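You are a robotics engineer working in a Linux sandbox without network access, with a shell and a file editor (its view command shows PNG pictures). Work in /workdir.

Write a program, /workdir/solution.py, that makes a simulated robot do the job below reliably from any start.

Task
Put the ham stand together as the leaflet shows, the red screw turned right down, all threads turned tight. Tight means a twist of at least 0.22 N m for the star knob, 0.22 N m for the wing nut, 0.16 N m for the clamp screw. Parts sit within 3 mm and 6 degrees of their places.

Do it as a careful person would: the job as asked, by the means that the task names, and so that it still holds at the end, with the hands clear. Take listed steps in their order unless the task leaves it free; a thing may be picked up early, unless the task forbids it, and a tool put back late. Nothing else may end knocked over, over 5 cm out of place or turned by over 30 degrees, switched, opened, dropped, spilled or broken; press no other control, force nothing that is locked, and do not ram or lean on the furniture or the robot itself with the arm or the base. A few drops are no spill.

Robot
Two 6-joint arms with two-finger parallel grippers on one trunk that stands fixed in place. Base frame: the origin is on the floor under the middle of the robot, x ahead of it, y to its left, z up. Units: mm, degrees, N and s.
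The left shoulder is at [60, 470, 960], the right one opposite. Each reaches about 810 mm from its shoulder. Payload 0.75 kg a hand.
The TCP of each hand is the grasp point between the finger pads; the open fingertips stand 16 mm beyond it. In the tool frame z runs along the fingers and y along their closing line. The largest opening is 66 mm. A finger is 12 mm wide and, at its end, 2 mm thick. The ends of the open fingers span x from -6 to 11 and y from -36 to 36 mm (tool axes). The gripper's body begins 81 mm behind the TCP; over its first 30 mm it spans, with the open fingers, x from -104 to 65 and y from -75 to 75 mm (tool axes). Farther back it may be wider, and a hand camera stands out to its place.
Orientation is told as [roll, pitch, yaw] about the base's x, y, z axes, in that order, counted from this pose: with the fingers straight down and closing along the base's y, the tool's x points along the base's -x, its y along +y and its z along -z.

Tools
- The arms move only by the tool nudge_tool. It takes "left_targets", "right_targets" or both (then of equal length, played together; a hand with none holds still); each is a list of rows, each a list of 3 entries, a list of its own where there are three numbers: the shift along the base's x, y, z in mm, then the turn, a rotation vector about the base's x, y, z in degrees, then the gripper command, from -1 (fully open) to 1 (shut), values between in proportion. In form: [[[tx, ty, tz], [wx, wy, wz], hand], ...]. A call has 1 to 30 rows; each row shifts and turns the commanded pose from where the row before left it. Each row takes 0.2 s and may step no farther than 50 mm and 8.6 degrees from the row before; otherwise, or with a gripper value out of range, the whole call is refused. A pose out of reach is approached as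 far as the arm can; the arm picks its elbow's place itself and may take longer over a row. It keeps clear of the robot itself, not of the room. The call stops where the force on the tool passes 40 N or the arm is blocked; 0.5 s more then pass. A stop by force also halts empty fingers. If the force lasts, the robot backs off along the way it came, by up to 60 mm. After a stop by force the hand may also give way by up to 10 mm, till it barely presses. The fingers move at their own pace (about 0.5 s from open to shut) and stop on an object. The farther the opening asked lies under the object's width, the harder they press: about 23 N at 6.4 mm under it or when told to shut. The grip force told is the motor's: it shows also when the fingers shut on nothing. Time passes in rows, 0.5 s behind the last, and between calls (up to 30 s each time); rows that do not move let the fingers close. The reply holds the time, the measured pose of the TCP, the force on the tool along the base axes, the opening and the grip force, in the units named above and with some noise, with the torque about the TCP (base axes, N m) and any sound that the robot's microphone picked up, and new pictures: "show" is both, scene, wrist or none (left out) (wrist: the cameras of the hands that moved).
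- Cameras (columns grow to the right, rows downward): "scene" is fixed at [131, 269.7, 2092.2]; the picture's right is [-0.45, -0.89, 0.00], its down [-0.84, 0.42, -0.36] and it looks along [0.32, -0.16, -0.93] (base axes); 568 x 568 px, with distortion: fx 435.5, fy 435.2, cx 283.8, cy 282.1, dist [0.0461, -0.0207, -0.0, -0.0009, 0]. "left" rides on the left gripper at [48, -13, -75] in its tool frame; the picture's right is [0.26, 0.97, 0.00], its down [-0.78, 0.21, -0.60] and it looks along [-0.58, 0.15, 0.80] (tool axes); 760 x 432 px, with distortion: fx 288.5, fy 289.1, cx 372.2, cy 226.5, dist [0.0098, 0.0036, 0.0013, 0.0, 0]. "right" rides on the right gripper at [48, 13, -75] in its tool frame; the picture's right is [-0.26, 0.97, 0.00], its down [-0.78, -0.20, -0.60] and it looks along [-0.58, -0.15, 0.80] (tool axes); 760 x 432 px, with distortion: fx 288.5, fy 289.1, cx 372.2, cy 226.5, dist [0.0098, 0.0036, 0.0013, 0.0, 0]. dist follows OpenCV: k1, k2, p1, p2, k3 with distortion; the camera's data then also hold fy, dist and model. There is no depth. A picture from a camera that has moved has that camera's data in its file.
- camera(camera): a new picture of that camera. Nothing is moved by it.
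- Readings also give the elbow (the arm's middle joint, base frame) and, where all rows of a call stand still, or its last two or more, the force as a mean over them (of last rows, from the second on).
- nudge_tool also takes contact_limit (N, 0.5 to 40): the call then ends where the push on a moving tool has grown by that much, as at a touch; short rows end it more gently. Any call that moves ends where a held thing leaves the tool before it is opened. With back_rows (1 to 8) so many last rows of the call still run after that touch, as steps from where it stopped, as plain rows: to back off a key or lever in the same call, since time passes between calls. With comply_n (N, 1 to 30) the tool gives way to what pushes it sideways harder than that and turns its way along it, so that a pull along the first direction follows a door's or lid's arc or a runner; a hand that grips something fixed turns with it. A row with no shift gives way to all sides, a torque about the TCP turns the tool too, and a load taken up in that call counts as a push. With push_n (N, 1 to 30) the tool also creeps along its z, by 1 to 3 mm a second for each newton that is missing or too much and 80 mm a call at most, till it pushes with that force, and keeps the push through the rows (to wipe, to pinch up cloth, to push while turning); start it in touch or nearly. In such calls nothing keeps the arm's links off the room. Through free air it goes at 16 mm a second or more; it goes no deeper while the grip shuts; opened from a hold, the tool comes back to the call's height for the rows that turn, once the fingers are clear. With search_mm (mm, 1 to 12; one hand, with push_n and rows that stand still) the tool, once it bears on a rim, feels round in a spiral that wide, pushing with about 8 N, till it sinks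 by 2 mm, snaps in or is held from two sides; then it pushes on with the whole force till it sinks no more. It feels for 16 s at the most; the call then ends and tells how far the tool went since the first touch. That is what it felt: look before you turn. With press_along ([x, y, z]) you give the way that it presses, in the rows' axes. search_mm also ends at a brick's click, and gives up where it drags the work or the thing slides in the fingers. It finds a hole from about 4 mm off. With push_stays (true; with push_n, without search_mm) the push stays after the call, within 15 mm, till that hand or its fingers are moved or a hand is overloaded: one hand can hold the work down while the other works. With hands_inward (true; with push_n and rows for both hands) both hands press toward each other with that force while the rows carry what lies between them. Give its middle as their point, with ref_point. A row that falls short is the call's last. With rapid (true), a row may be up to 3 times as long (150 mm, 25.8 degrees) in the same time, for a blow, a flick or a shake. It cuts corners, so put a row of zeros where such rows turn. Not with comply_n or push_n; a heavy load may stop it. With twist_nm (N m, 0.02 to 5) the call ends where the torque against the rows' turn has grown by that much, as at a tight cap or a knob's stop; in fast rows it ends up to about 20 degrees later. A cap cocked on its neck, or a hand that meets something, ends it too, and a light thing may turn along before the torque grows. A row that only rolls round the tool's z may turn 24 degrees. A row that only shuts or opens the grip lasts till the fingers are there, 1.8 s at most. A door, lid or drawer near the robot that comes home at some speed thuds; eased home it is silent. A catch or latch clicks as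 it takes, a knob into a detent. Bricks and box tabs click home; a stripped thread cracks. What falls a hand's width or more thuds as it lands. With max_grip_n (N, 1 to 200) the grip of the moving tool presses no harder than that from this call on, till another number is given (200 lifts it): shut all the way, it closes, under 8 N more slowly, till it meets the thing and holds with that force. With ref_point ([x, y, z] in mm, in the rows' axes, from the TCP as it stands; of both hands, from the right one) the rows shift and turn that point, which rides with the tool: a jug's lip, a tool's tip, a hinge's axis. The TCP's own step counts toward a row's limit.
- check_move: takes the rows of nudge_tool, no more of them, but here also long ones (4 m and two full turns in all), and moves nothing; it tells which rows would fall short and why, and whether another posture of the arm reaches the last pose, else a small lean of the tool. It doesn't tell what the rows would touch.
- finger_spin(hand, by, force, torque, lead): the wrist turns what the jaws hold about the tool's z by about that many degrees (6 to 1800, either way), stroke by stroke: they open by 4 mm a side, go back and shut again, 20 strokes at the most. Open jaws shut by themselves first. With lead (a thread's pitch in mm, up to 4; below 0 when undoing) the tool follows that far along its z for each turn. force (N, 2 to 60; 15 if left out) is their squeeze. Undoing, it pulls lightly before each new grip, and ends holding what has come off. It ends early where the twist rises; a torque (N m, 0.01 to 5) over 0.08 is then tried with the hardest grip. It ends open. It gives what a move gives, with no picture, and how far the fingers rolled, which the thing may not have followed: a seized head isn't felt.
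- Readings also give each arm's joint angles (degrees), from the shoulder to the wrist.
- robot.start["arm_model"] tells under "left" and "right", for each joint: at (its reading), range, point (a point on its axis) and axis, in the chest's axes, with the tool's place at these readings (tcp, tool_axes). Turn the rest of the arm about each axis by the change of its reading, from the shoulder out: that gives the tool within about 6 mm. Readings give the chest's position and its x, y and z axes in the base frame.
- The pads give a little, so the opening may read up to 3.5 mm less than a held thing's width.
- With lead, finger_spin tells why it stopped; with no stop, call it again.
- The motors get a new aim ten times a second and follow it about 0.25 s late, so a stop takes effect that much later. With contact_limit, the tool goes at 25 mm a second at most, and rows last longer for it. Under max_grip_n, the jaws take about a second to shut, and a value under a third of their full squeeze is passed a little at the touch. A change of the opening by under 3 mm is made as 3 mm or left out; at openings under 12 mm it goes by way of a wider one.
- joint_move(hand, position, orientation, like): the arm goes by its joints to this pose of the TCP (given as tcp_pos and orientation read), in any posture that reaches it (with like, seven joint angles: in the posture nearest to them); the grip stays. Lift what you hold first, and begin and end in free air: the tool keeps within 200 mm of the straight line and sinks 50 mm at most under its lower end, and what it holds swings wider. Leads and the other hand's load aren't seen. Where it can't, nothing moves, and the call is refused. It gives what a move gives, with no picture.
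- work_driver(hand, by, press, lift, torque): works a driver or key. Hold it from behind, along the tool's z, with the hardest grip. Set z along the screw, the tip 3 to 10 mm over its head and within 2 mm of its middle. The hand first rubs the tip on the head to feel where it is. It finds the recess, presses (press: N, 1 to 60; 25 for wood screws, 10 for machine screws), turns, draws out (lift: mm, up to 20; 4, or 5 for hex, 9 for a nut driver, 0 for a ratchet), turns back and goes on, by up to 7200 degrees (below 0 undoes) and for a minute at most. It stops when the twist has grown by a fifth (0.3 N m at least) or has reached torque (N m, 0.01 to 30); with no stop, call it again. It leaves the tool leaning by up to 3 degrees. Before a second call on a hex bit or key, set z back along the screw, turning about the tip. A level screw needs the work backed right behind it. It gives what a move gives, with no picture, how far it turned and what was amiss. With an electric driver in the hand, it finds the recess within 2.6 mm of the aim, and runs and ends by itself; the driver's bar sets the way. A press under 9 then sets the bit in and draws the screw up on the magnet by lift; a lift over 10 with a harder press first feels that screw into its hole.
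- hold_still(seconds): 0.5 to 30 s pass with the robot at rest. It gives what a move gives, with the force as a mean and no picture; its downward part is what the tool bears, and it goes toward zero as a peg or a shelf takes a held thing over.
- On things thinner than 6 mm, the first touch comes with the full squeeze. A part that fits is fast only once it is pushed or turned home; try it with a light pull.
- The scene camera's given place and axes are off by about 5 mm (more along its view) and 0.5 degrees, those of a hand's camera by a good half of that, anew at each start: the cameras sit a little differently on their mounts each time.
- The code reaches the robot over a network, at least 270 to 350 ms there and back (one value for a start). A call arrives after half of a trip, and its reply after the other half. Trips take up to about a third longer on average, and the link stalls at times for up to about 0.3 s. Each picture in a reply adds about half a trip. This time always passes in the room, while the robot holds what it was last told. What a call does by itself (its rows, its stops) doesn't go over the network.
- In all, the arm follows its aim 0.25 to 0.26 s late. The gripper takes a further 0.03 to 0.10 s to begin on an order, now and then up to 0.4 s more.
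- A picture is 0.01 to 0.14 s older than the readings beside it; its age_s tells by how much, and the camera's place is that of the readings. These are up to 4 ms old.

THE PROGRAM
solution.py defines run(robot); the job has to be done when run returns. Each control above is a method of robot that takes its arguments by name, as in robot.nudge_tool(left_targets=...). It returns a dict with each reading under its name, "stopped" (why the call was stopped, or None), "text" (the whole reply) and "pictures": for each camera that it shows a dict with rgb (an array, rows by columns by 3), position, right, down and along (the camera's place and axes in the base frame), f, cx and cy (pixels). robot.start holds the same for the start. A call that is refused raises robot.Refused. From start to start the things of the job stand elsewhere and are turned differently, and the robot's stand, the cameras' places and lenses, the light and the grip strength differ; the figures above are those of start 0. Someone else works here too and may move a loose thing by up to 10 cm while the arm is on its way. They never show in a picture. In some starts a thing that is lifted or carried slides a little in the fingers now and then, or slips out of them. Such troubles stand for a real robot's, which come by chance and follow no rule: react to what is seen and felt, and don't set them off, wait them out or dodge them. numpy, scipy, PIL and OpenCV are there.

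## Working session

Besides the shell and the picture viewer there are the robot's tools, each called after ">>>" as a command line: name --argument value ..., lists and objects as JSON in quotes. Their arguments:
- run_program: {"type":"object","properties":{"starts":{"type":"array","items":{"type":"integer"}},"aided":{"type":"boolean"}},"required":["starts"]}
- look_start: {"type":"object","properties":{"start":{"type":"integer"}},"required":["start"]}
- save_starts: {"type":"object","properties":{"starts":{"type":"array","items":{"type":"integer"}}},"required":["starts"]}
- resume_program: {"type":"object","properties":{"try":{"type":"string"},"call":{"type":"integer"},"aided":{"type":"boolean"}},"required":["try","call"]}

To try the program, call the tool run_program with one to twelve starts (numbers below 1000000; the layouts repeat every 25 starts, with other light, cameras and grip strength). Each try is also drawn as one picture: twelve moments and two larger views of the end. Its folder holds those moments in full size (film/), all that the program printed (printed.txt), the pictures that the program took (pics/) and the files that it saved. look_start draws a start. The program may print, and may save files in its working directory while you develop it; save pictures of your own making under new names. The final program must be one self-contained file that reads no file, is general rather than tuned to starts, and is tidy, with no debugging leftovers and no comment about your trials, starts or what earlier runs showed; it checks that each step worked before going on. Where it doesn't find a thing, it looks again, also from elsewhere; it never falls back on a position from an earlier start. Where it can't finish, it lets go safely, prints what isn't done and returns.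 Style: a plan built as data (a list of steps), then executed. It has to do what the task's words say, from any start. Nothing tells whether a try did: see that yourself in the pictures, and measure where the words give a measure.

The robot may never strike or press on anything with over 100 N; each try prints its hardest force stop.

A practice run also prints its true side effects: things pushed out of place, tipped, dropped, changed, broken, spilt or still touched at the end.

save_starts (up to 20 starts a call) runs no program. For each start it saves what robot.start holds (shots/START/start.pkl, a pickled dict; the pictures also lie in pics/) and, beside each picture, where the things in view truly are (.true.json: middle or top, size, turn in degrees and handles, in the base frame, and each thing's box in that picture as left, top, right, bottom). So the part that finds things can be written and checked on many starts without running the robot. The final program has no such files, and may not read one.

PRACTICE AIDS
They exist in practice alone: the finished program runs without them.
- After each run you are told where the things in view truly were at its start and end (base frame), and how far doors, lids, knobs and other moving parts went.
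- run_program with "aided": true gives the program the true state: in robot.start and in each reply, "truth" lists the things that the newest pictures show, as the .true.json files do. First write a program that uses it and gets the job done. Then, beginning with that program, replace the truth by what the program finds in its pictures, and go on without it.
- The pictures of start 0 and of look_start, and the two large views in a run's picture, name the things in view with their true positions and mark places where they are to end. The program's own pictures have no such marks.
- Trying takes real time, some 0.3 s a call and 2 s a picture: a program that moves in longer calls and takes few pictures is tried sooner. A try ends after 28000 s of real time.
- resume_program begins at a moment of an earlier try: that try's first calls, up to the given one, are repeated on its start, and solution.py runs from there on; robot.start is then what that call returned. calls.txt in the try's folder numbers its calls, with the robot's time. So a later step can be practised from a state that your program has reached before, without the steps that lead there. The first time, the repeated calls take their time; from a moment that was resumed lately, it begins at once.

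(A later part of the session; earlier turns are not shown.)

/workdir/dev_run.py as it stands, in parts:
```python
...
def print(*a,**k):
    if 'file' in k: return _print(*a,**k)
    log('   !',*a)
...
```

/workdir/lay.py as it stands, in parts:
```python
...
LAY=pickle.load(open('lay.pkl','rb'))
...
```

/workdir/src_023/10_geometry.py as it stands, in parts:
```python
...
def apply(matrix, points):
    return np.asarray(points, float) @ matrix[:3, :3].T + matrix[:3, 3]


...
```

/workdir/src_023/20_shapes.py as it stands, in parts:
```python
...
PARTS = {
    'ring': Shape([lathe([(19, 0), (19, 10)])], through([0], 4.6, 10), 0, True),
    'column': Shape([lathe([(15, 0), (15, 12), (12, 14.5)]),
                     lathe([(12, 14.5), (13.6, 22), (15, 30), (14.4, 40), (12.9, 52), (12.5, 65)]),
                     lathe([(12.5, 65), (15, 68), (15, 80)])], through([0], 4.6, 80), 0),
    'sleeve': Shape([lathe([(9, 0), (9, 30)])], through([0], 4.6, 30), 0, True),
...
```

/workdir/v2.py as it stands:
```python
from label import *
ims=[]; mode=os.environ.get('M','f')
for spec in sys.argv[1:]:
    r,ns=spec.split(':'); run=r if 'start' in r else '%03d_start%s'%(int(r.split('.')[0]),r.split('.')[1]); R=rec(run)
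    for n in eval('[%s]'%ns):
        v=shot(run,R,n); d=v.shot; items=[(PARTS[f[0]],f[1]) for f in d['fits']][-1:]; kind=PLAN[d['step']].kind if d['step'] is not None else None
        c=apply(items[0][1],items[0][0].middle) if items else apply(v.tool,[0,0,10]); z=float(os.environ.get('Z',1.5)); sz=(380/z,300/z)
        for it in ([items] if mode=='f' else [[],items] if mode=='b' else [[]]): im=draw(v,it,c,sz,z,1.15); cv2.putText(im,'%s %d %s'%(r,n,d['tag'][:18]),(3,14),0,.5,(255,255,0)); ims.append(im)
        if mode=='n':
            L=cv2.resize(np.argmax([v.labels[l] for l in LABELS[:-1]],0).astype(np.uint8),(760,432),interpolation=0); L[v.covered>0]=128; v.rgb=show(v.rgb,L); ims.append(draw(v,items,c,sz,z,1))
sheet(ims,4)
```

View /workdir/view/a.png

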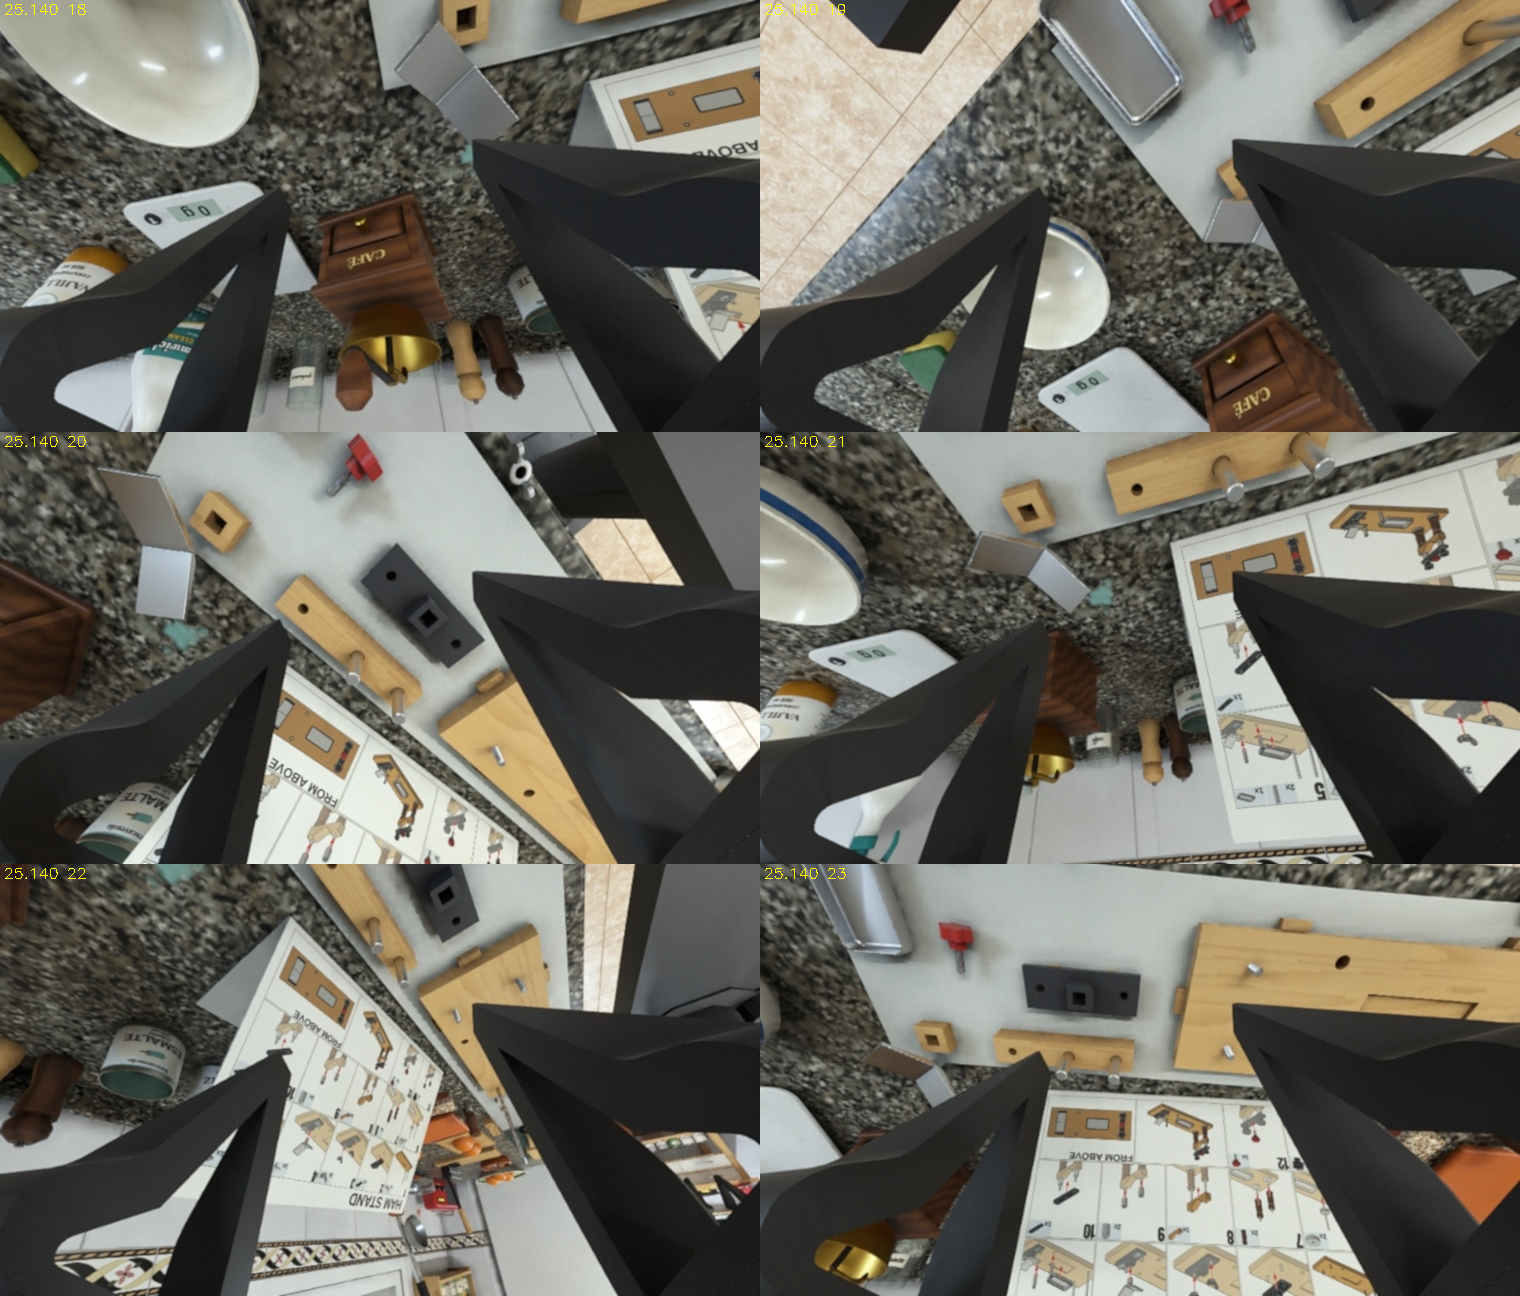

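```bash
cd /workdir && export OPENBLAS_NUM_THREADS=1 && cat lay.py && python - <<'E'
from lay import *
for l in sorted(LAY):
    L=LAY[l]; P=L['parts'] if isinstance(L,dict) and 'parts' in L else L
    try:
        print(l%25,[(k,apply(T,PARTS[k].middle).round().astype(int).tolist()) for k,T in [(p[0],p[1]) for p in P] if k in('nut','knob','screw')])
    except Exception as e: print(l,type(L),e); break
E
```

```text
from dev import *
if not os.path.exists('lay.pkl'):
    out={}
    for run in RUNS:
        D,arms,V=loadal(run); P=pickle.load(open(f'runs/{run}/parts1.pkl','rb')); TL=pickle.load(open(f'runs/{run}/leaf2.pkl','rb')); TL=pose(TL[:3,3]*(1,1,0),turn([0,0,turn_vector(TL)[2]]))
        if run.endswith('38'): P.remove([p for p in P if p['kind']=='yoke'][0])
        out[int(run[-2:])%25]=dict(W=D['W'],arms=[{k:v for k,v in a.__dict__.items() if k not in('robot','X')} for a in arms.values()],parts=[(p['kind'],p['pose'],p['truth']['tilt']) for p in P],TL=TL)
    pickle.dump(out,open('lay.pkl','wb'))
LAY=pickle.load(open('lay.pkl','rb'))
def bench_at(l,upto):
    """a Job with the steps before upto done"""
    L=LAY[l]; b=Job.__new__(Job); b.arms=[]
    for d in L['arms']: a=Arm.__new__(Arm); a.__dict__.update(d); b.arms.append(a)
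    b.parts=[Part(k,T) for k,T,t in L['parts']]; b.board=np.eye(4); b.scenery=[apply(L['TL'],LEAFLET_STAND)]; b.shunned=[]; b.busy=None
    for st in PLAN[:upto]:
        p=next((p for p in b.parts if p.kind==st.kind and not p.seated),None)
        if p is None: p=Part(st.kind,st.seat); b.parts.append(p)
        p.pose,p.seated=st.home,True; st.part=p
    return b
0 [('knob', [86, 548, 21]), ('nut', [-115, -355, 9]), ('knob', [-87, 429, 21]), ('nut', [124, -401, 8]), ('screw', [12, -409, 20])]
1 [('knob', [70, 295, 22]), ('nut', [-98, -241, 16]), ('knob', [-69, 244, 21]), ('nut', [121, -436, 8]), ('screw', [3, -237, 21])]
2 [('knob', [63, 242, 21]), ('nut', [-123, -193, 7]), ('knob', [127, 510, 13]), ('nut', [18, -404, 16]), ('screw', [90, -454, 21])]
3 [('knob', [84, 456, 21]), ('nut', [-117, -148, 8]), ('knob', [-68, 293, 21]), ('nut', [-94, -448, 16]), ('screw', [138, -522, 9])]
4 [('knob', [6, 422, 21]), ('nut', [-124, -290, 7]), ('knob', [-100, 608, 17]), ('nut', [-95, -370, 16]), ('screw', [76, -460, 21])]
5 [('knob', [143, 380, 13]), ('nut', [104, -443, 15]), ('knob', [74, 386, 21]), ('nut', [-95, -604, 8]), ('screw', [-111, -311, 13])]
6 [('knob', [50, 516, 21]), ('nut', [-118, -313, 8]), ('knob', [-86, 393, 21]), ('nut', [181, -387, 8]), ('screw', [-56, -315, 21])]
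7 [('knob', [-65, 410, 21]), ('nut', [-63, -321, 17]), ('knob', [-31, 468, 21]), ('nut', [146, -430, 8]), ('screw', [-44, -408, 22])]
8 [('knob', [75, 540, 21]), ('nut', [-117, -332, 9]), ('knob', [13, 580, 13]), ('nut', [-124, -222, 8])]
9 [('knob', [-56, 340, 21]), ('nut', [-63, -224, 16]), ('knob', [-92, 471, 21]), ('nut', [-107, -173, 17])]
10 [('knob', [-65, 513, 22]), ('nut', [-121, -319, 8]), ('knob', [103, 526, 22]), ('nut', [-123, -114, 8]), ('screw', [23, -445, 21])]
11 [('knob', [50, 258, 21]), ('nut', [-119, -241, 8]), ('knob', [54, 540, 21]), ('knob', [34, 517, 21])]
12 [('knob', [-105, 359, 21]), ('nut', [-117, -342, 9]), ('knob', [166, 313, 13]), ('nut', [48, -534, 16]), ('screw', [-75, -240, 21])]
13 [('knob', [-109, 396, 22]), ('nut', [112, -354, 10]), ('knob', [-49, 347, 21])]
14 [('knob', [145, 329, 13]), ('nut', [-113, -434, 10]), ('knob', [-35, 468, 21]), ('nut', [-120, -479, 8]), ('screw', [165, -482, 13])]
15 [('knob', [47, 575, 13]), ('nut', [-124, -338, 10]), ('knob', [-89, 593, 16]), ('nut', [-122, -426, 8]), ('screw', [-31, -430, 21])]
16 [('knob', [56, 265, 21]), ('nut', [-96, -334, 17]), ('knob', [58, 564, 13]), ('nut', [-88, -538, 17]), ('screw', [149, -482, 13])]
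17 [('knob', [34, 350, 21]), ('nut', [-1, -394, 16]), ('knob', [13, 231, 22]), ('nut', [86, -529, 16]), ('screw', [92, -462, 20])]
18 [('knob', [-69, 577, 13]), ('nut', [-108, -144, 17]), ('knob', [-35, 353, 21]), ('nut', [121, -518, 8]), ('screw', [-68, -290, 21])]
19 [('knob', [106, 395, 22]), ('nut', [-123, -40, 8]), ('knob', [25, 324, 22]), ('nut', [-87, -370, 16])]
20 [('knob', [-90, 417, 22]), ('nut', [-126, -260, 8]), ('knob', [-86, 520, 22]), ('nut', [98, -230, 16]), ('screw', [141, -395, 13])]
21 [('knob', [132, 356, 13]), ('nut', [-55, -293, 16]), ('knob', [-100, 489, 22]), ('nut', [-127, -257, 7])]
22 [('knob', [125, 427, 13]), ('nut', [-105, -223, 16]), ('knob', [-6, 519, 21]), ('nut', [-109, -428, 16])]
23 [('knob', [119, 555, 13]), ('nut', [-101, -498, 16]), ('knob', [-83, 522, 22]), ('nut', [-119, -330, 9]), ('screw', [-8, -444, 21])]
24 [('knob', [104, 567, 14]), ('nut', [-27, -416, 16]), ('knob', [143, 470, 13]), ('nut', [-116, -336, 8]), ('screw', [81, -437, 21])]
```

View /workdir/runs/025_start140/film.png

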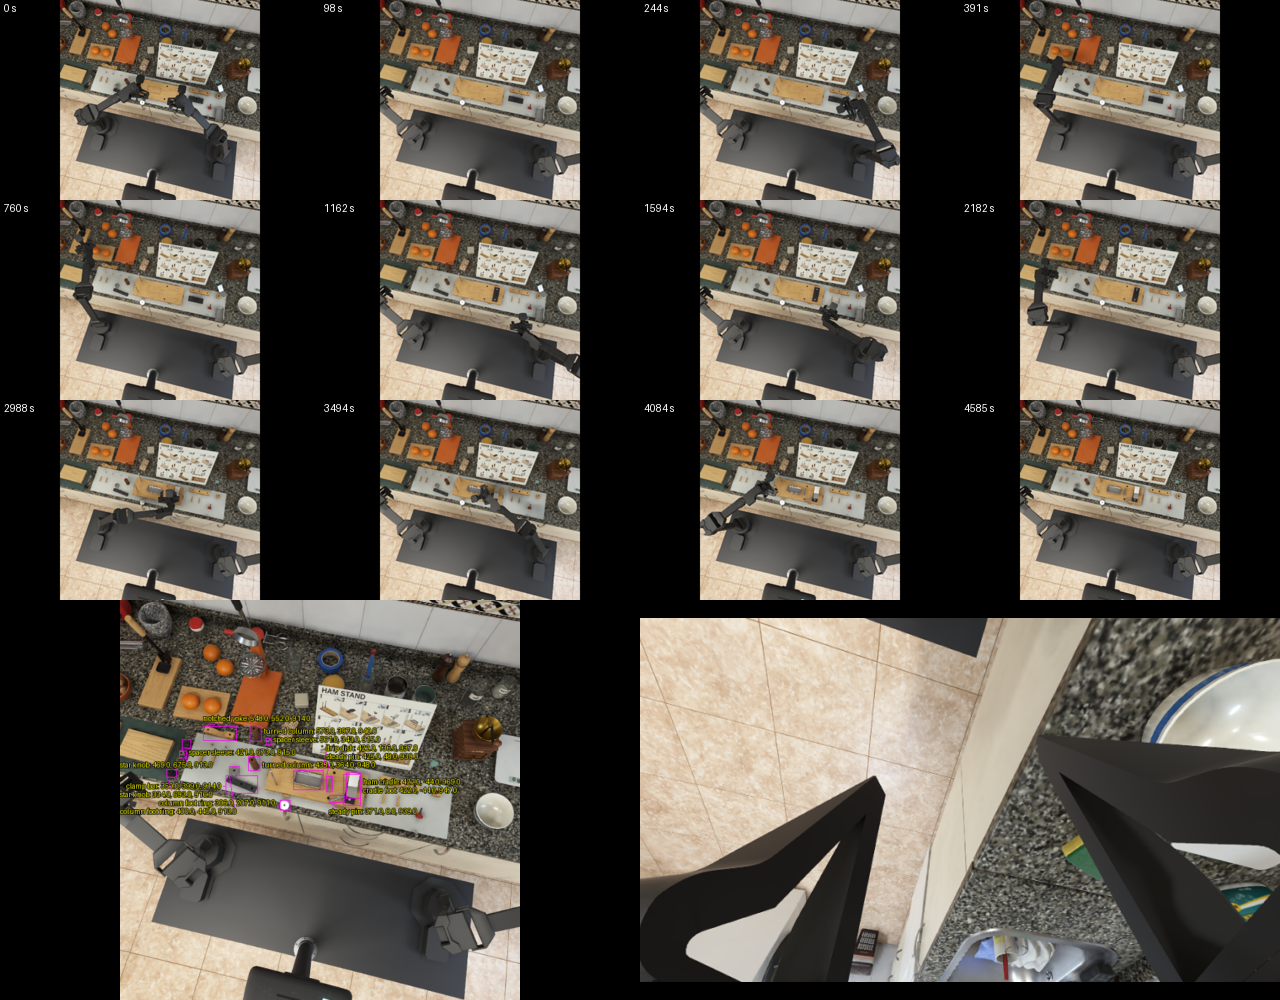

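```bash
cd /workdir && export OPENBLAS_NUM_THREADS=1 && rm -f view/*.png; Z=1.5 M=n python v2.py 25.140:496,497,498,499,534,535; grep -n "board" runs/025_start140/log.txt | sed -n '/\[129/,/\[1318/p'; cat src/40_camera.py | sed -n 1,125p
```

```text
# ---------------------------------------------------------------------------------------------
# Pictures, and the calibration of an arm from the pictures of its own camera.
# ---------------------------------------------------------------------------------------------
def picture_pose(picture):
    left, _, right = np.linalg.svd(np.c_[picture['right'], picture['down'], picture['along']])
    return pose(picture['position'], left @ right)


class View:
    """A picture from a hand's camera, with the arm's joint angles and the opening of its fingers."""

    def __init__(self, picture, arm, joints, opening):
        self.rgb, self.arm, self.joints, self.opening = picture['rgb'], arm, joints, opening
        self.size = np.array(self.rgb.shape[1::-1])
        self.focus = np.array([picture['f'], picture.get('fy', picture['f'])])
        self.centre = np.array([picture['cx'], picture['cy']])
        self.dist = np.array(picture.get('dist', np.zeros(5)), float)
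        self.pose = arm.place(joints) @ arm.mount

    def local(self, points):
        return (points - self.pose[:3, 3]) @ self.pose[:3, :3]

    def pixels(self, local):
        flat = np.clip(local[..., :2] / np.maximum(local[..., 2:], 1.0), -30, 30)
        k1, k2, p1, p2, k3 = self.dist
        near = np.clip(flat, -1.6, 1.6)
        r = np.minimum(np.sum(flat ** 2, -1, keepdims=True), 2.6)
        bent = flat * (1 + r * (k1 + r * (k2 + r * k3))) + 2 * near * (near @ (p2, p1))[..., None] + r * (p2, p1)
        return bent * self.focus + self.centre

    def project(self, points):
        return self.pixels(self.local(points))

    def flat(self, pixels):
        """Where pixels lie on the plane at depth one."""
        matrix = np.array([[self.focus[0], 0, self.centre[0]], [0, self.focus[1], self.centre[1]], [0, 0, 1]])
        return cv2.undistortPoints(np.array(pixels, float).reshape(-1, 1, 2), matrix, self.dist).reshape(-1, 2)

    def rays(self, pixels):
        flat = self.flat(pixels)
        return unit(np.c_[flat, np.ones(len(flat))] @ self.pose[:3, :3].T)

    @cached_property
    def covered(self):
        return self.blind(1.0)

    @cached_property
    def clear(self):
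        """The pixels that lie well away from the fingers and the picture's edge."""
        return cv2.erode(1 - self.covered, np.ones((5, 5), np.uint8), borderValue=0)

    @cached_property
    def labels(self):
        return segment(self.rgb, self.covered)

    def is_clear(self, pixels):
        column, row = np.moveaxis(np.clip(pixels + 0.5, 0, self.size - 1).astype(int), -1, 0)
        return self.clear[row, column] > 0

    def shows(self, points):
        local = self.local(points)
        return (local[..., 2] > 20) & self.is_clear(self.pixels(local))

    def chance(self, label, pixels):
        """How likely it is that a grid of pixels shows this."""
        return cv2.remap(self.labels[label], np.float32((pixels - 0.5) / 2), None, cv2.INTER_LINEAR) / 255

    def border(self, label, pixels, normals, is_rim, reach):
        """How many pixels along its normal the label's border lies from each pixel, and how much that counts."""
        steps = np.outer(reach, np.linspace(-1.5, 1.5, 31))
        lines = pixels[:, None] + normals[:, None] * steps[..., None]
        inside = np.where(is_rim[:, None], self.chance('hole', lines), self.chance(label, lines)) - 0.5
        before, after = inside[:, :-1], inside[:, 1:]
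        places = steps[:, :-1] + 0.1 * reach[:, None] * before / np.maximum(before - after, 1e-6)
        places[(before <= 0) | (after > 0) | ~self.is_clear(lines[:, 1:])] = np.inf
        offset = places[np.arange(len(places)), abs(places).argmin(1)]
        found = offset < np.inf
        return np.where(found, offset, 2 * reach * np.sign(inside[:, 15])), np.where(found, 1.0, 0.2)

    @cached_property
    def soft(self):
        return cv2.GaussianBlur(np.uint8(np.sqrt(self.rgb * 255.0)), (0, 0), 0.7)

    def edge(self, label, pixels, normals, is_rim, reach):
        """The same for the clearest edge in the picture itself, whatever its label."""
        steps = np.outer(reach, np.linspace(-2, 2, 33))

        def colours(across, along):
            lines = (pixels + along * normals[:, ::-1] * (1, -1))[:, None] + normals[:, None] * (steps + across)[..., None]
            return np.float32(cv2.remap(self.soft, np.float32(lines), None, cv2.INTER_LINEAR))

        contrast = norm(np.mean([colours(0.8, along) - colours(-0.8, along) for along in (-3, -1.5, 0, 1.5, 3)], axis=0), axis=-1)
        peaks = (contrast >= np.roll(contrast, 1, 1)) & (contrast >= np.roll(contrast, -1, 1)) & (abs(steps) < 1.8 * reach[:, None])
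        clarity = peaks * contrast ** 2 / (contrast ** 2 + 3 * np.median(contrast, axis=1, keepdims=True) ** 2 + 36)
        best = np.arange(len(steps)), (clarity * np.exp(-0.5 * (steps / reach[:, None]) ** 2)).argmax(1)
        return steps[best], clarity[best]

    def blind(self, margin):
        """The pixels that the hand's own fingers may cover."""
        mask = np.zeros(self.size[::-1], np.uint8)
        for piece in fingers(self.opening):
            local = apply(inverse(self.arm.mount), piece)
            grown = local[:, None] + margin * box((-1, 1), (-1, 1), (0,))
            cv2.fillConvexPoly(mask, cv2.convexHull(self.pixels(grown.reshape(-1, 3)).round().astype(np.int32)), 1)
        return mask


def feature_tracks(views):
    """Spots that three or more views share: for each sighting its view, its spot and its flat position."""
    sift, found, groups = cv2.SIFT_create(2000, contrastThreshold=0.02), [], {}
    for view in views:
        keys, marks = sift.detectAndCompute(cv2.cvtColor(view.rgb, cv2.COLOR_RGB2GRAY), 1 - view.blind(4.0))
        found.append((view.flat([np.subtract(key.pt, 0.25) for key in keys]), np.sqrt(marks / marks.sum(1)[:, None])))

    def root(item):
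        while groups.setdefault(item, item) != item:
            item = groups[item]
        return item

    for i, j in itertools.combinations(range(len(views)), 2):
        likeness = found[i][1] @ found[j][1].T
        own, other, back = np.arange(len(likeness)), likeness.argmax(1), likeness.argmax(0)
        best = likeness[own, other]
```

View /workdir/view/a.png

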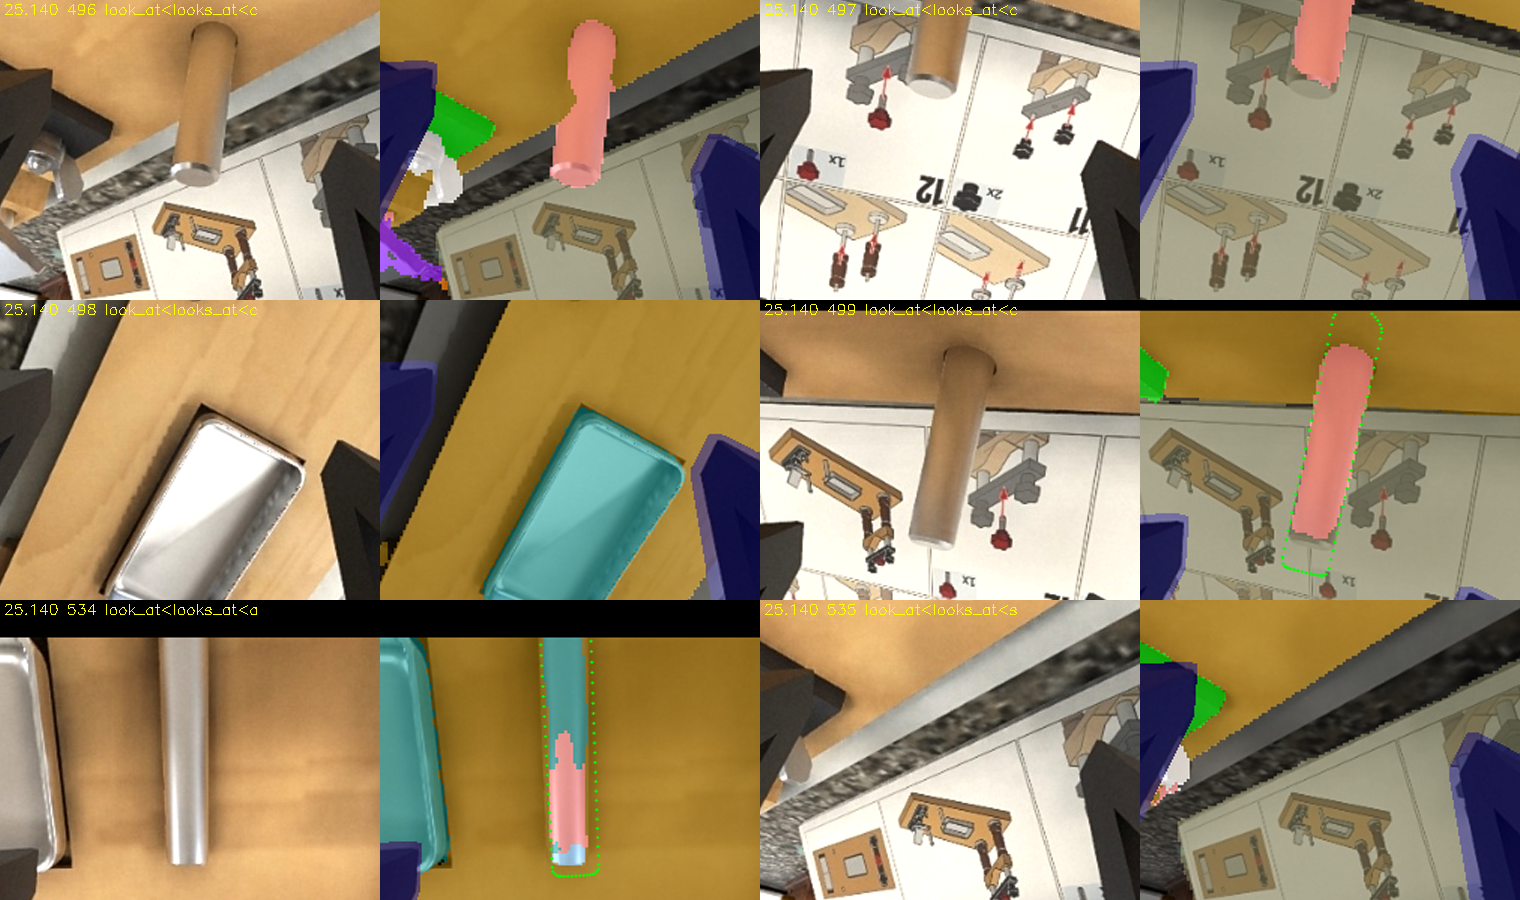

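```bash
cd /workdir && grep -v "board \[" runs/025_start141/log.txt | grep -v -E "rush|thread v|CHECKP" | cut -c1-190 | sed -n '/STEP 0/,/STEP 1/p;/STEP 2/,$p' | head -120
```

```text
[78 193] STEP 0 cradle foot on the studs
[84 208]   locate v38 True moved 2.8 0.76/0.87 truth+1.9-0.4+1.8 tilt 0/0
[87 213]   locate v39 True moved 2.2 0.65/0.89 truth+0.5+0.2+0.5 tilt 0/0
[87 213]   pick right at [ -72. -246.   22.] cost 0.1 pinch 0 tilt 37 hold (5.6 0.0 23.2|-0 -143 -0)
[104 232]   hold v40 open 23.7/24.0 shift(tool) [ 0.1  0.  -0.1] [-0. -0. -1.] 0.86/0.84 truth+0.5-0.4+1.1 tilt 1/1
[105 235]    ! stopped in row 4 (right hand): the held thing left the tool; the commanded pose is now the measured one {} travel go
[105 235]    ! cradle foot on the studs: stopped in row 4 (right hand): the held thing left the tool; the commanded pose is now the measured one
[107 236]   hold v41 open 0.0/24.0 shift(tool) [0. 0. 0.] [0. 0. 0.] 0.25/0.29 truth-35.0-57.7-68.0 tilt 0/0
[107 236]    ! cradle foot on the studs: the part has slipped out of the fingers
[120 260] spot 4 views; odd [('foot', array([ -58., -229.,   22.]), 'truth+0.6-0.1+0.1 tilt 0/0')] missing []
[122 264]   locate v48 True moved 12.8 0.57/0.87 truth-2.2-3.7-6.9 tilt 0/4
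[125 269]   locate v49 True moved 12.0 0.58/0.85 truth+0.3+0.2+0.2 tilt 0/1
[130 279]   locate v51 True moved 3.1 0.83/0.84 truth+0.4-0.0+1.0 tilt 0/2
[130 279]    ! cradle foot on the studs: a pin beside it seems to have been moved
[132 284]   locate v52 True moved 2.0 0.58/0.82 truth+1.5-0.4+0.7 tilt 0/1
[136 296]   locate v53 True moved 1.4 0.57/0.82 truth+1.0+0.1+0.3 tilt 0/0
[136 296]   pick right at [ -58. -229.   22.] cost 0.5 pinch 1 tilt 23 hold (0.0 -4.6 24.6|-115 -115 -23)
[148 310]   hold v54 open 23.7/24.0 shift(tool) [0.  0.1 0.2] [-0.  0. -0.] 0.77/0.60 truth+0.2+0.7+0.5 tilt 1/0
[150 313]   hold v55 open 23.7/24.0 shift(tool) [-0.1  0.   0.2] [-0. -0.  0.] 0.88/0.87 truth+0.3+0.2+0.5 tilt 0/0
[159 325]   enter True calls 9 tilt 22 off (0.8 0.7 -6.6|-1 -0 0) F [1.5 0.5 1.6]
[162 328]   hold v56 open 23.7/24.0 shift(tool) [-0.1 -0.5 -0.2] [0. 0. 0.] 0.81/0.92 truth+0.3+0.8+0.7 tilt 0/0
[162 328]   lower True fall 0.00 z 64 62
[162 328]   let go at (-1.2 -144.8 32.3|0 -0 0) F [ 1.1 -2.   5.9]
[170 341]   confirm v58 True 0.90/0.95 (1.0 0.6 -0.5|-0 -0 0) truth+0.9+1.0+0.5 tilt 0/0
[171 342] STEP 1 far wing nut
[378 788] STEP 2 near wing nut
[384 802]   locate v89 True moved 7.8 0.71/0.78 truth-0.5-1.9-1.5 tilt 90/88
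[387 810]   locate v90 True moved 3.7 0.67/0.78 truth+0.2+0.8+0.4 tilt 90/87
[387 810]   pick right at [ -93. -335.   16.] cost 13.7 pinch 1 tilt 14 hold (-4.1 17.1 5.0|-30 110 -110)
[402 827]   hold v91 open 9.5/10.0 shift(tool) [ 0.9 -0.   0.4] [ 0. -1.  0.] 0.84/0.76 truth+0.3-0.1-1.5 tilt 89/88
[404 833]   hold v92 open 9.5/10.0 shift(tool) [-0.2  0.1 -0.1] [-0. -0.  0.] 0.61/0.71 truth+1.4-0.4-0.8 tilt 33/32
[404 833]   put down (-73.8 -270.0 13.2|17 29 58) fall 0.00 cost 12.1
[406 837]   let go at (-72.1 -270.2 12.6|16 29 58) F [-1.1  0.8  6.3]
[412 847]   locate v93 True moved 2.8 0.72/0.79 truth+0.8-0.2-0.6 tilt 0/7
[415 854]   locate v94 True moved 2.8 0.71/0.76 truth-0.3+0.2-0.1 tilt 0/0
[415 854]   pick right at [ -75. -270.   18.] cost 2.5 pinch 0 tilt 0 hold (2.5 0.0 19.0|0 180 0)
[431 872]   hold v95 open 15.0/16.0 shift(tool) [ 0.4 -0.1  0.2] [ 0. -0.  1.] 0.79/0.85 truth+0.2+0.6+0.1 tilt 0/1
[434 882]   hold v96 open 15.0/16.0 shift(tool) [-0.5  0.1 -0.2] [ 0.  0. -0.] 0.62/0.75 truth+0.4-0.2-0.1 tilt 0/0
[443 893]   enter True calls 9 tilt 1 off (-0.2 -0.0 -4.5|0 -0 -0) F [3.1 0.2 7.6]
[445 894]   hold v97 open 15.0/16.0 shift(tool) [-0.1  0.  -0. ] [-0.  0.  0.] 0.63/0.83 truth+0.1-0.7-0.2 tilt 0/0
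[445 894]   lower True fall 0.00 z 67
[445 894]   let go at (-44.1 -144.3 48.4|0 -0 -90) F [-4.6 -3.5  4.2]
[453 906]   confirm v99 True 0.82/0.84 (0.3 -0.1 -0.1|0 -1 -92) truth+0.1-0.4+0.1 tilt 0/0
[454 908]   turning right tilt [15. 15. 15. 15. 15. 15. 15.] slant [0. 0. 0. 0. 0. 0. 3.] elbow [76. 82. 84. 81. 74. 65. 59.] span 187.50 h 7.4 to 0.0
[539 1155]   lean 0 46 to 63 M 2 25 29 33 38 49 open 14.30 15.20 F [-1.8 -1.9  9.1] [0.4 0.8 0.3]
[566 1185]   lean 0 -0 to 77 M 3 11 21 34 38 31 30 26 21 12 13 7 4 -1 12 22 38 39 38 45 48 51 open 14.30 14.70 F [-2.6 -4.6  4.4] [1.1 1.3 0.1]
[575 1198]   confirm v114 True 0.71/0.80 (-0.3 0.5 -7.2|-0 2 -135) truth-0.4-0.3+0.3 tilt 0/0
[576 1200] STEP 3 cradle in its foot
[582 1212]   locate v117 True moved 2.7 0.61/0.70 truth+0.1-1.5-1.6 tilt 90/90
[586 1224]   locate v118 True moved 2.3 0.59/0.69 truth+0.8+0.1-0.8 tilt 90/90
[586 1224]   pick right at [  28. -608.   20.] cost 15.0 pinch 1 tilt 22 hold (0.0 -4.6 12.4|-52 -52 -78)
[603 1244]   hold v119 open 11.1/12.0 shift(tool) [-0.4  0.2  0. ] [0. 1. 1.] 0.81/0.61 truth+0.5-0.1-0.4 tilt 90/90
[605 1253]    ! None {'heard': 'thud, thud'} travel go
[606 1253]   hold v120 open 11.3/12.0 shift(tool) [1.4 0.  0.5] [1. 1. 1.] 0.80/0.54 truth-0.1-1.0-1.1 tilt 97/89
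[606 1253]   put down (-75.0 -297.8 27.0|-90 -0 -0) fall 0.00 cost 12.3
[608 1258]   let go at (-74.2 -297.0 28.6|-90 -1 -1) F [-0.1 -1.7  7.8]
[614 1266]   locate v121 True moved 81.4 0.52/0.69 truth-0.4-7.2-44.6 tilt 90/119
[618 1276]   locate v122 False moved 0.0 0.60/0.65 truth-0.4-7.2-44.6 tilt 90/119
[618 1276]    ! cradle in its foot: the part is not where it was
[629 1299]    ! board checked from afar (-6.7 -32.4 -0.1|0 -0 -0)
[644 1334] spot 4 views; odd [('cradle', array([ -82., -302.,   27.]), 'truth+7.6+32.5+0.4 tilt 90/91')] missing []
[646 1340]   locate v135 True moved 5.5 0.49/0.54 truth+7.1+34.0-0.0 tilt 90/95
[650 1352]   locate v136 True moved 6.2 0.53/0.60 truth+7.6+32.1+0.7 tilt 90/89
[655 1364]   locate v138 False moved 0.0 0.18/0.00 truth-366.1+295.5-862.9 tilt 0/4
[675 1406] spot 4 views; odd [] missing ['dish']
[711 1475] spot 12 views; odd [] missing ['dish']
[749 1556] spot 12 views; odd [] missing ['dish']
[785 1627] spot 12 views; odd [] missing ['dish']
[823 1710] spot 12 views; odd [] missing ['dish']
[823 1710]    ! cradle in its foot: a dish beside it seems to have been moved
[825 1713]   locate v221 True moved 3.6 0.39/0.64 truth+8.6+31.8+1.1 tilt 90/90
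[828 1723]   locate v222 True moved 2.4 0.32/0.65 truth+8.5+32.2+0.4 tilt 90/90
[833 1736]   locate v224 True moved 1.0 0.84/0.81 truth+8.0+32.3+0.9 tilt 0/0
[833 1736]    ! cradle in its foot: a pin beside it seems to have been moved
[835 1739]   locate v225 True moved 3.3 0.57/0.49 truth+8.5+32.7-0.7 tilt 90/89
[838 1747]   locate v226 True moved 1.2 0.47/0.58 truth+8.4+32.3-0.2 tilt 90/88
[838 1747]   pick right at [ -82. -302.   27.] cost 5.1 pinch 3 tilt 87 hold (41.4 8.5 49.7|-89 -89 54)
[854 1765]   hold v227 open 4.5/5.0 shift(tool) [-0.5 -0.1 -0.2] [-0.  1. -0.] 0.74/0.62 truth+8.0+31.6+0.3 tilt 89/87
[856 1770]   hold v228 open 4.5/5.0 shift(tool) [0.3 0.  0.1] [-0. -0.  0.] 0.68/0.39 truth+8.1+32.4-0.2 tilt 2/0
[865 1783]   enter True calls 9 tilt 64 off (0.2 0.2 -6.1|1 0 -0) F [-1.  -0.5  0.5]
[869 1789]   hold v229 open 4.5/5.0 shift(tool) [-0.5  0.2 -0.3] [-0. -0.  0.] 0.50/0.37 truth+7.6+32.2+0.3 tilt 2/0
[869 1789]   lower True fall 0.00 z 91 88 86
[869 1789]   let go at (-1.4 -143.2 40.9|1 -0 -180) F [-4.4 -3.1  4.4]
[877 1803]   confirm v231 True 0.81/0.90 (-0.0 -0.3 -0.1|-0 1 -2) truth+7.9+31.4+1.0 tilt 0/0
[878 1804] STEP 4 drip dish in the recess
[910 1876] spot 12 views; odd [] missing ['dish']
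[935 1928] spot 12 views; odd [] missing ['dish']
[967 2003] spot 12 views; odd [] missing ['dish']
[991 2050] spot 12 views; odd [] missing ['dish']
[991 2050] FAILED GiveUp('the part is nowhere to be seen')  ['run', 'do', 'next_part']
[993 2058] STEP 5 far steady pin
[999 2073]   locate v287 True moved 2.3 0.93/0.81 truth+8.6+30.7-0.6 tilt 0/0
[1002 2081]   locate v288 True moved 1.5 0.78/0.80 truth+8.1+31.8+0.2 tilt 0/0
[1007 2089]   locate v290 True moved 36.0 0.46/0.69 
[1007 2089]    ! far steady pin: a screw beside it seems to have been moved
[1009 2093]   locate v291 True moved 6.6 0.93/0.78 truth+5.4+33.9+0.7 tilt 0/6
[1012 2100]   locate v292 True moved 6.2 0.80/0.81 truth+8.0+32.2+0.5 tilt 0/0
[1012 2100]   pick right at [  71. -325.   45.] cost 0.5 pinch 0 tilt 45 hold (-2.5 0.0 52.0|0 135 0)
[1018 2107]   hold v293 open 10.9/12.0 shift(tool) [-0.3 -0.2 -0.1] [ 0. -1. -0.] 0.59/0.54 truth+8.4+33.0+1.3 tilt 1/0
[1020 2113]   hold v294 open 10.8/12.0 shift(tool) [0.8 0.3 0.4] [-0.  1.  0.] 0.61/0.84 truth+7.4+32.1+0.1 tilt 0/0
[1029 2125]   enter True calls 9 tilt 45 off (0.3 0.3 -5.4|-1 -0 0) F [0.3 0.9 2. ]
[1032 2129]   hold v295 open 10.8/12.0 shift(tool) [ 0.1 -0.2  0.1] [-0. -0.  0.] 0.46/0.81 truth+6.4+32.1+0.6 tilt 2/1
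[1032 2129]   lower True fall 0.00 z 66 65
[1032 2129]   let go at (57.2 -61.5 16.4|-1 -1 0) F [-1.4 -0.2  5.9]
[1044 2151]   confirm v299 True 0.81/0.81 (-0.5 0.4 -0.1|-0 0 -0) truth+7.4+33.1+1.5 tilt 0/0
[1045 2153] STEP 6 near steady pin
[1051 2166]   locate v302 True moved 3.2 0.95/0.82 truth+9.8+29.8+0.2 tilt 0/0
[1054 2174]   locate v303 True moved 2.9 0.85/0.82 truth+8.1+31.9+1.2 tilt 0/0
[1054 2174]   pick right at [  71. -270.   45.] cost 0.1 pinch 0 tilt 68 hold (-4.6 0.0 50.6|0 113 0)
[1063 2185]    ! stopped in row 5 (right hand): the held thing left the tool; the commanded pose is now the measured one {} slide take
[1063 2185]    ! near steady pin: stopped in row 5 (right hand): the held thing left the tool; the commanded pose is now the measured one
[1065 2186]   hold v304 open 0.0/12.0 shift(tool) [0. 0. 0.] [0. 0. 0.] 0.70/0.78 truth+8.3+32.7-27.5 tilt 0/0
[1065 2186]    ! near steady pin: the part has slipped out of the fingers
[1079 2219] spot 4 views; odd [('pin', array([  71., -271.,   45.]), 'truth+8.1+32.8+0.9 tilt 0/180')] missing ['dish']
[1081 2224]   locate v311 True moved 4.5 0.81/0.74 truth+9.1+33.9+3.6 tilt 0/176
[1085 2236]   locate v312 True moved 1.6 0.79/0.76 truth+9.1+34.0+3.2 tilt 0/174
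[1085 2236]   pick right at [  70. -272.   43.] cost 0.1 pinch 0 tilt 39 hold (6.0 0.0 48.5|-0 -135 -0)
[1097 2250]   hold v313 open 10.8/12.0 shift(tool) [ 2.3 -0.1 -0.7] [-0.  7. -0.] 0.58/0.50 truth+8.4+33.3+1.3 tilt 1/3
[1100 2263]   hold v314 open 10.8/12.0 shift(tool) [0.1 0.  0.1] [0. 0. 0.] 0.58/0.54 truth+8.4+31.6+0.3 tilt 1/0
[1118 2291]   enter False calls 18 tilt 37 off (3.4 -0.2 -1.5|-0 -0 -0) F [-0.2 -0.3  4.2]
```

```bash
cd /workdir && cat src/60_routes.py src/35_room.py && cat calls.py
```

```text
# ---------------------------------------------------------------------------------------------
# Ways through the room, and places to look from.
# ---------------------------------------------------------------------------------------------
def between(start, stop):
    count = int(max(norm((forward(stop) - forward(start))[:3, 3]) / 8, norm(stop - start) / 3)) + 2
    return np.linspace(start, stop, count)


def route(arm, relief, goal, points, leniency=0):
    """Postures that lead from the arm's to the goal, with room for the hand and these points (tool frame)."""
    ends = np.array([arm.joints, goal])
    end_room, tools = relief.room_for(arm, ends, points), arm.place(ends)

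    def lifted(tool, lift, back=0.0):
        wrist = backed(tool, HAND)[:3, 3] - arm.base[:3, 3]
        farthest = np.sqrt(max(max(norm(wrist), EASY_REACH) ** 2 - (wrist[2] + lift) ** 2, 0))
        inward = -unit(wrist * (1, 1, 0)) * max(back, norm(wrist[:2]) - farthest)
        return np.clip(arm.solve(shifted(tool, lift * EZ + inward)), JOINT_LOW, JOINT_HIGH)

    def ways_out(tool):
        upward = [(30, 0), (70, 0), (120, 0), (120, 50), (180, 0), (180, 80), (250, 40), (250, 130)]
        rearward = [(40, 0), (40, 50), (90, 20), (70, 110)]
        return [lifted(tool, *step) for step in upward] + [lifted(backed(tool, back), lift) for back, lift in rearward]

    @cache
    def passable(start, stop, care):
        path = between(stops[start], stops[stop])
        away = norm(arm.place(path)[:, None, :3, 3] - tools[:, :3, 3], axis=-1)
        wanted = np.minimum((np.minimum(end_room - 1.2, 0.6 * care * end_room) + 0.1 * care * away).min(1), 14 * care)
        return start == stop or np.all(relief.room_for(arm, path, points) >= wanted - leniency)

    middle = arm.place(ends.mean(0))
    detours = [lifted(middle, max(height - middle[2, 3], 0), back) for height, back in ((180, 0), (270, 30), (320, 120), (320, 220))]
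    exits, entries = ([end, *ways_out(tool)] for end, tool in zip(ends, tools))
    stops, count = np.array(exits + entries + detours), len(exits)
    options = [[0, a, *via, b, count] for a in range(count) for b in range(count, 2 * count)
               for via in [[]] + [[k] for k in range(2 * count, len(stops))]]
    options.sort(key=lambda option: norm(np.diff(stops[option], axis=0) * (2, 2, 2, 1, 1, 1), axis=1).sum())
    for care, option in itertools.product((1.0, 0.6, 0.3), options):
        legs = [(a, b) for a, b in zip(option, option[1:]) if a != b]
        if all(passable(*leg, care) for leg in [legs[0], legs[-1], *legs[1:-1]]):
            return [stops[stop] for _, stop in legs]
    raise NoWay(f'the {arm.side} arm finds no free way')


def lookouts(arm, relief, target, distances):
    """Postures in which the hand's camera has a clear sight of a point: joint angles, camera poses and room."""
    bearing, tilt, distance, row = np.array(list(itertools.product(
        np.arange(-180, 180, 15), (-15, 0, 15, 30, 45, 60), distances, (-0.5, -0.25, 0.0)))).T
    rotation, mount = aim(bearing, tilt), arm.mount
    sight = rotation @ mount[:3, :3] @ unit(np.c_[0 * row, row, 1 + 0 * row])[..., None]
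    tools = np.tile(np.eye(4), (len(row), 1, 1))
    tools[:, :3, :3], tools[:, :3, 3] = rotation, target - sight[..., 0] * distance[:, None] - rotation @ mount[:3, 3]
    joints = arm.solve(tools)
    joints = joints[(leeway(joints) > 2) & (joints[:, 2] > 32) & (sight[:, 2, 0] < -0.25)]
    eyes = (arm.place(joints) @ mount)[:, :3, 3]
    line = eyes[:, None] + (target - eyes)[:, None] * np.linspace(0, 0.8, 30)[:, None]
    joints = joints[(line[..., 2] > relief.height(line)).all(1)]
    room = relief.room_for(arm, joints, finger_skin(WIDEST))
    return joints[room > 11], arm.place(joints[room > 11]) @ mount, room[room > 11]


# ---------------------------------------------------------------------------------------------
# What stands in the way.
# ---------------------------------------------------------------------------------------------
MAT = box((-110, 110), (-550, 550), (0, MAT_TOP))
WORKPLACE = [box((-134, 460), (-880, 880), (-30, 0)), MAT]
FITTINGS = ([lathe([(4.5, 0), (4.5, 19)], (70, y)) for y in (270, 340, 410, 470)]
            + [box((-22, 25), (y - 5, y + 5), (0, 16)) for y in (495, 445, -285, -335)]
            + [box((53, 87), (-414, -251), (0, 33)), box((54, 86), (-501, -469), (0, 25))]
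            + [box((-86, -75), (y - 15, y + 15), (0, 25)) for y in (-115, 115)]
            + [box((-15, 15), (y - 5.5, y + 5.5), (0, 25)) for y in (-205.5, 205.5)])
CLUTTER = [box((395, 460), (-880, 880), (0, 330)), box((320, 400), (90, 880), (0, 330)),
           box((-130, 110), (600, 880), (0, 4)), box((-80, 60), (615, 880), (0, 35)), box((170, 330), (715, 880), (0, 35)),
           box((158, 330), (454, 690), (0, 16)), box((198, 330), (480, 660), (0, 55)), box((186, 330), (260, 434), (0, 16)),
           box((155, 262), (133, 206), (0, 33)), box((160, 400), (-880, -685), (0, 25)), lathe([(72, 0), (72, 73)], (27, -690)),
           prism([(222, -530), (240, -680), (400, -680), (400, -505)], 0, 200)]
FURNITURE = Shape([MAT] + FITTINGS[4:10])
FINGER_SKIN = np.vstack([skin([np.vstack([FINGER[0][:4], (FINGER[0][:4] + FINGER[0][4:]) / 2])], 3.0),
                         skin(FINGER, 7.0)])
BODY_SKIN = skin(HAND_BODY, 11.0)
BODY_MARGIN = 5.0


def finger_skin(opening):
    return np.vstack([(FINGER_SKIN + (0, opening / 2, 0)) * (1, side, 1) for side in (-1, 1)])


class Relief:
    """Solids as seen from above: the height of what stands on each square millimetre."""
    CORNER, SIZE = np.array([-260, -880]), np.array([720, 1760])
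    REACHES = (0, 1, 2, 4, 7, 12, 20)
    LINK_RADIUS = 42

    def __init__(self, solids, ground=None):
        top = np.full(self.SIZE, -400, np.float32) if ground is None else ground.top.copy()
        for solid in solids:
            self.stamp(top, solid)
        self.top, self.spread = top, None

    def stamp(self, top, solid):
        low = np.clip(np.floor(solid.min(0)[:2]) - self.CORNER, 0, self.SIZE).astype(int)
        high = np.clip(np.ceil(solid.max(0)[:2]) + 1 - self.CORNER, 0, self.SIZE).astype(int)
        x, y = np.ogrid[low[0]:high[0], low[1]:high[1]]
        roof, floor = np.inf, -np.inf
        for a, b, c, d in planes_of(solid):
            height = -(a * (x + self.CORNER[0]) + b * (y + self.CORNER[1]) + d - 0.3) / (c if abs(c) > 1e-6 else 1e-6)
            roof, floor = (np.minimum(roof, height), floor) if c > -1e-6 else (roof, np.maximum(floor, height))
        patch = top[low[0]:high[0], low[1]:high[1]]
        np.maximum(patch, np.where(roof >= floor, roof - 0.3, -400), out=patch)

    def levels(self):
        """The relief, widened by each of the reaches and by the radius of the arm's links."""
        if self.spread is None:
            level, self.spread = np.round(self.top * 10).astype(np.int16), []
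            for reach in range(self.REACHES[-1] + 1):
                if reach in self.REACHES:
                    self.spread.append(level.ravel())
                level = cv2.dilate(level, cv2.getStructuringElement((cv2.MORPH_CROSS, cv2.MORPH_RECT)[reach % 2], (3, 3)))
            side = 2 * (self.LINK_RADIUS - self.REACHES[-1]) - 9
            self.spread.append(cv2.dilate(level, np.ones((side, side), np.uint8)).ravel())
        return self.spread

    def cells(self, points):
        x = np.clip((points[..., 0] + (0.5 - self.CORNER[0])).astype(np.int32), 0, self.SIZE[0] - 1)
        y = np.clip((points[..., 1] + (0.5 - self.CORNER[1])).astype(np.int32), 0, self.SIZE[1] - 1)
        return x * self.SIZE[1] + y

    def height(self, points, reach=0):
        return self.levels()[self.REACHES.index(reach)][self.cells(np.asarray(points))] / 10

    def clearance(self, poses, points):
        """The room, up to 20 mm, that is left round some points in each of many poses (below zero: they touch)."""
        levels, rooms = self.levels(), []
        for some in np.array_split(np.float32(poses), len(poses) // 100 + 1):
            placed = carry(some, np.float32(points))
            cells, z = self.cells(placed), 10 * placed[..., 2]
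            room = np.full(z.shape, float(self.REACHES[-1]), np.float32)
            near = z < levels[-2][cells] + 10 * self.REACHES[-1]
            cells, z = cells[near], z[near]
            gaps = [reach ** 2 + (np.maximum(z - level[cells], 0) / 10) ** 2 for reach, level in zip(self.REACHES, levels[1:-1])]
            room[near] = np.minimum(np.sqrt(np.min(gaps, axis=0)), (z - levels[0][cells]) / 10)
            rooms.append(room.min(-1))
        return np.concatenate(rooms)

    def room_for(self, arm, joints, points=None):
        """The clearance of an arm in each of some postures, with these points (tool frame) beside its body."""
        tools = arm.place(joints)
        elbow, wrist, _ = links(joints + arm.offsets)
        line = apply(arm.base, elbow[:, None] + (wrist - elbow)[:, None] * np.linspace(0, 1, 12)[:, None])
        room = np.minimum((line[..., 2] - self.levels()[-1][self.cells(line)] / 10).min(-1) - self.LINK_RADIUS,
                          self.clearance(tools, BODY_SKIN) - BODY_MARGIN)
        return room if points is None else np.minimum(room, self.clearance(tools, points))


@cache
def ground():
    return Relief(WORKPLACE + BOARD.pieces)


@cache
def furnishings():
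    return Relief(FITTINGS + CLUTTER)


class Room:
    """The ground, which the fingertips may come close to, and the things on it, which they should not."""

    def __init__(self, solids, shunned=()):
        self.things, self.shunned = Relief(solids, furnishings()), shunned      # tool poses that have brought no luck
        self.whole = Relief([], ground())
        np.maximum(self.whole.top, self.things.top, out=self.whole.top)
        self.leniency = 0

    def lenient(self):
        """The same room for a hand that is committed to its hold, and may brush things."""
        room = copy.copy(self)
        room.leniency = 1.2
        return room

    def risk(self, arm, tools, opening):
        """How bad each of these tool poses is: infinite if out of reach or in touch with something."""
        joints, points = arm.solve(tools), finger_skin(opening)
        risk = strain(joints)
        for other in self.shunned:
            risk += 4 * np.exp(-np.sum(((tools - other) / (0.45, 0.45, 0.45, 15)) ** 2, axis=(1, 2)))
        for measure, least, weight, fade in ((lambda some: ground().clearance(tools[some], points), 0.8, 3, 1.5),
                                             (lambda some: self.whole.room_for(arm, joints[some]), 0, 5, 3),
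                                             (lambda some: self.things.clearance(tools[some], points), 0.8, 10, 2.5)):
            some = np.isfinite(risk)
            if some.any():
                room = measure(some)
                risk[some] += np.where(room > least - self.leniency, weight * np.exp(-np.maximum(room, 0) / fade), np.inf)
        return risk

    def risk_along(self, arm, stages, opening):
        """The worst risk that each of some tools meets in going through stages."""
        risk = np.zeros(len(stages[0]))
        for tools in stages:
            risk[leeway(arm.solve(tools)) <= 0] = np.inf
        for tools in stages:
            some = np.isfinite(risk)
            risk[some] = np.maximum(risk[some], self.risk(arm, tools[some], opening))
        return risk
from dev import *
R=rec(sys.argv[1]); a,b=map(int,sys.argv[2:4])
for n,name,k,r in R['log']:
    if a<=n<=b:
        if name=='camera': print(n,'cam',[s['no'] for s in R['shots'] if s['n']==n]); continue
        h='right' if 'right_targets' in k else 'left'; rows=k[h+'_targets']
        print(n,len(rows),np.sum([x[0] for x in rows],0).round(1),np.sum([x[1] for x in rows],0).round(),'->',np.array(r[h+'_tcp_pos'])-R['WB'],r[h+'_orientation'],'F',r[h+'_ft_force'],r[h+'_opening'],r['stopped'] and r['stopped'][:20] or '')
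```

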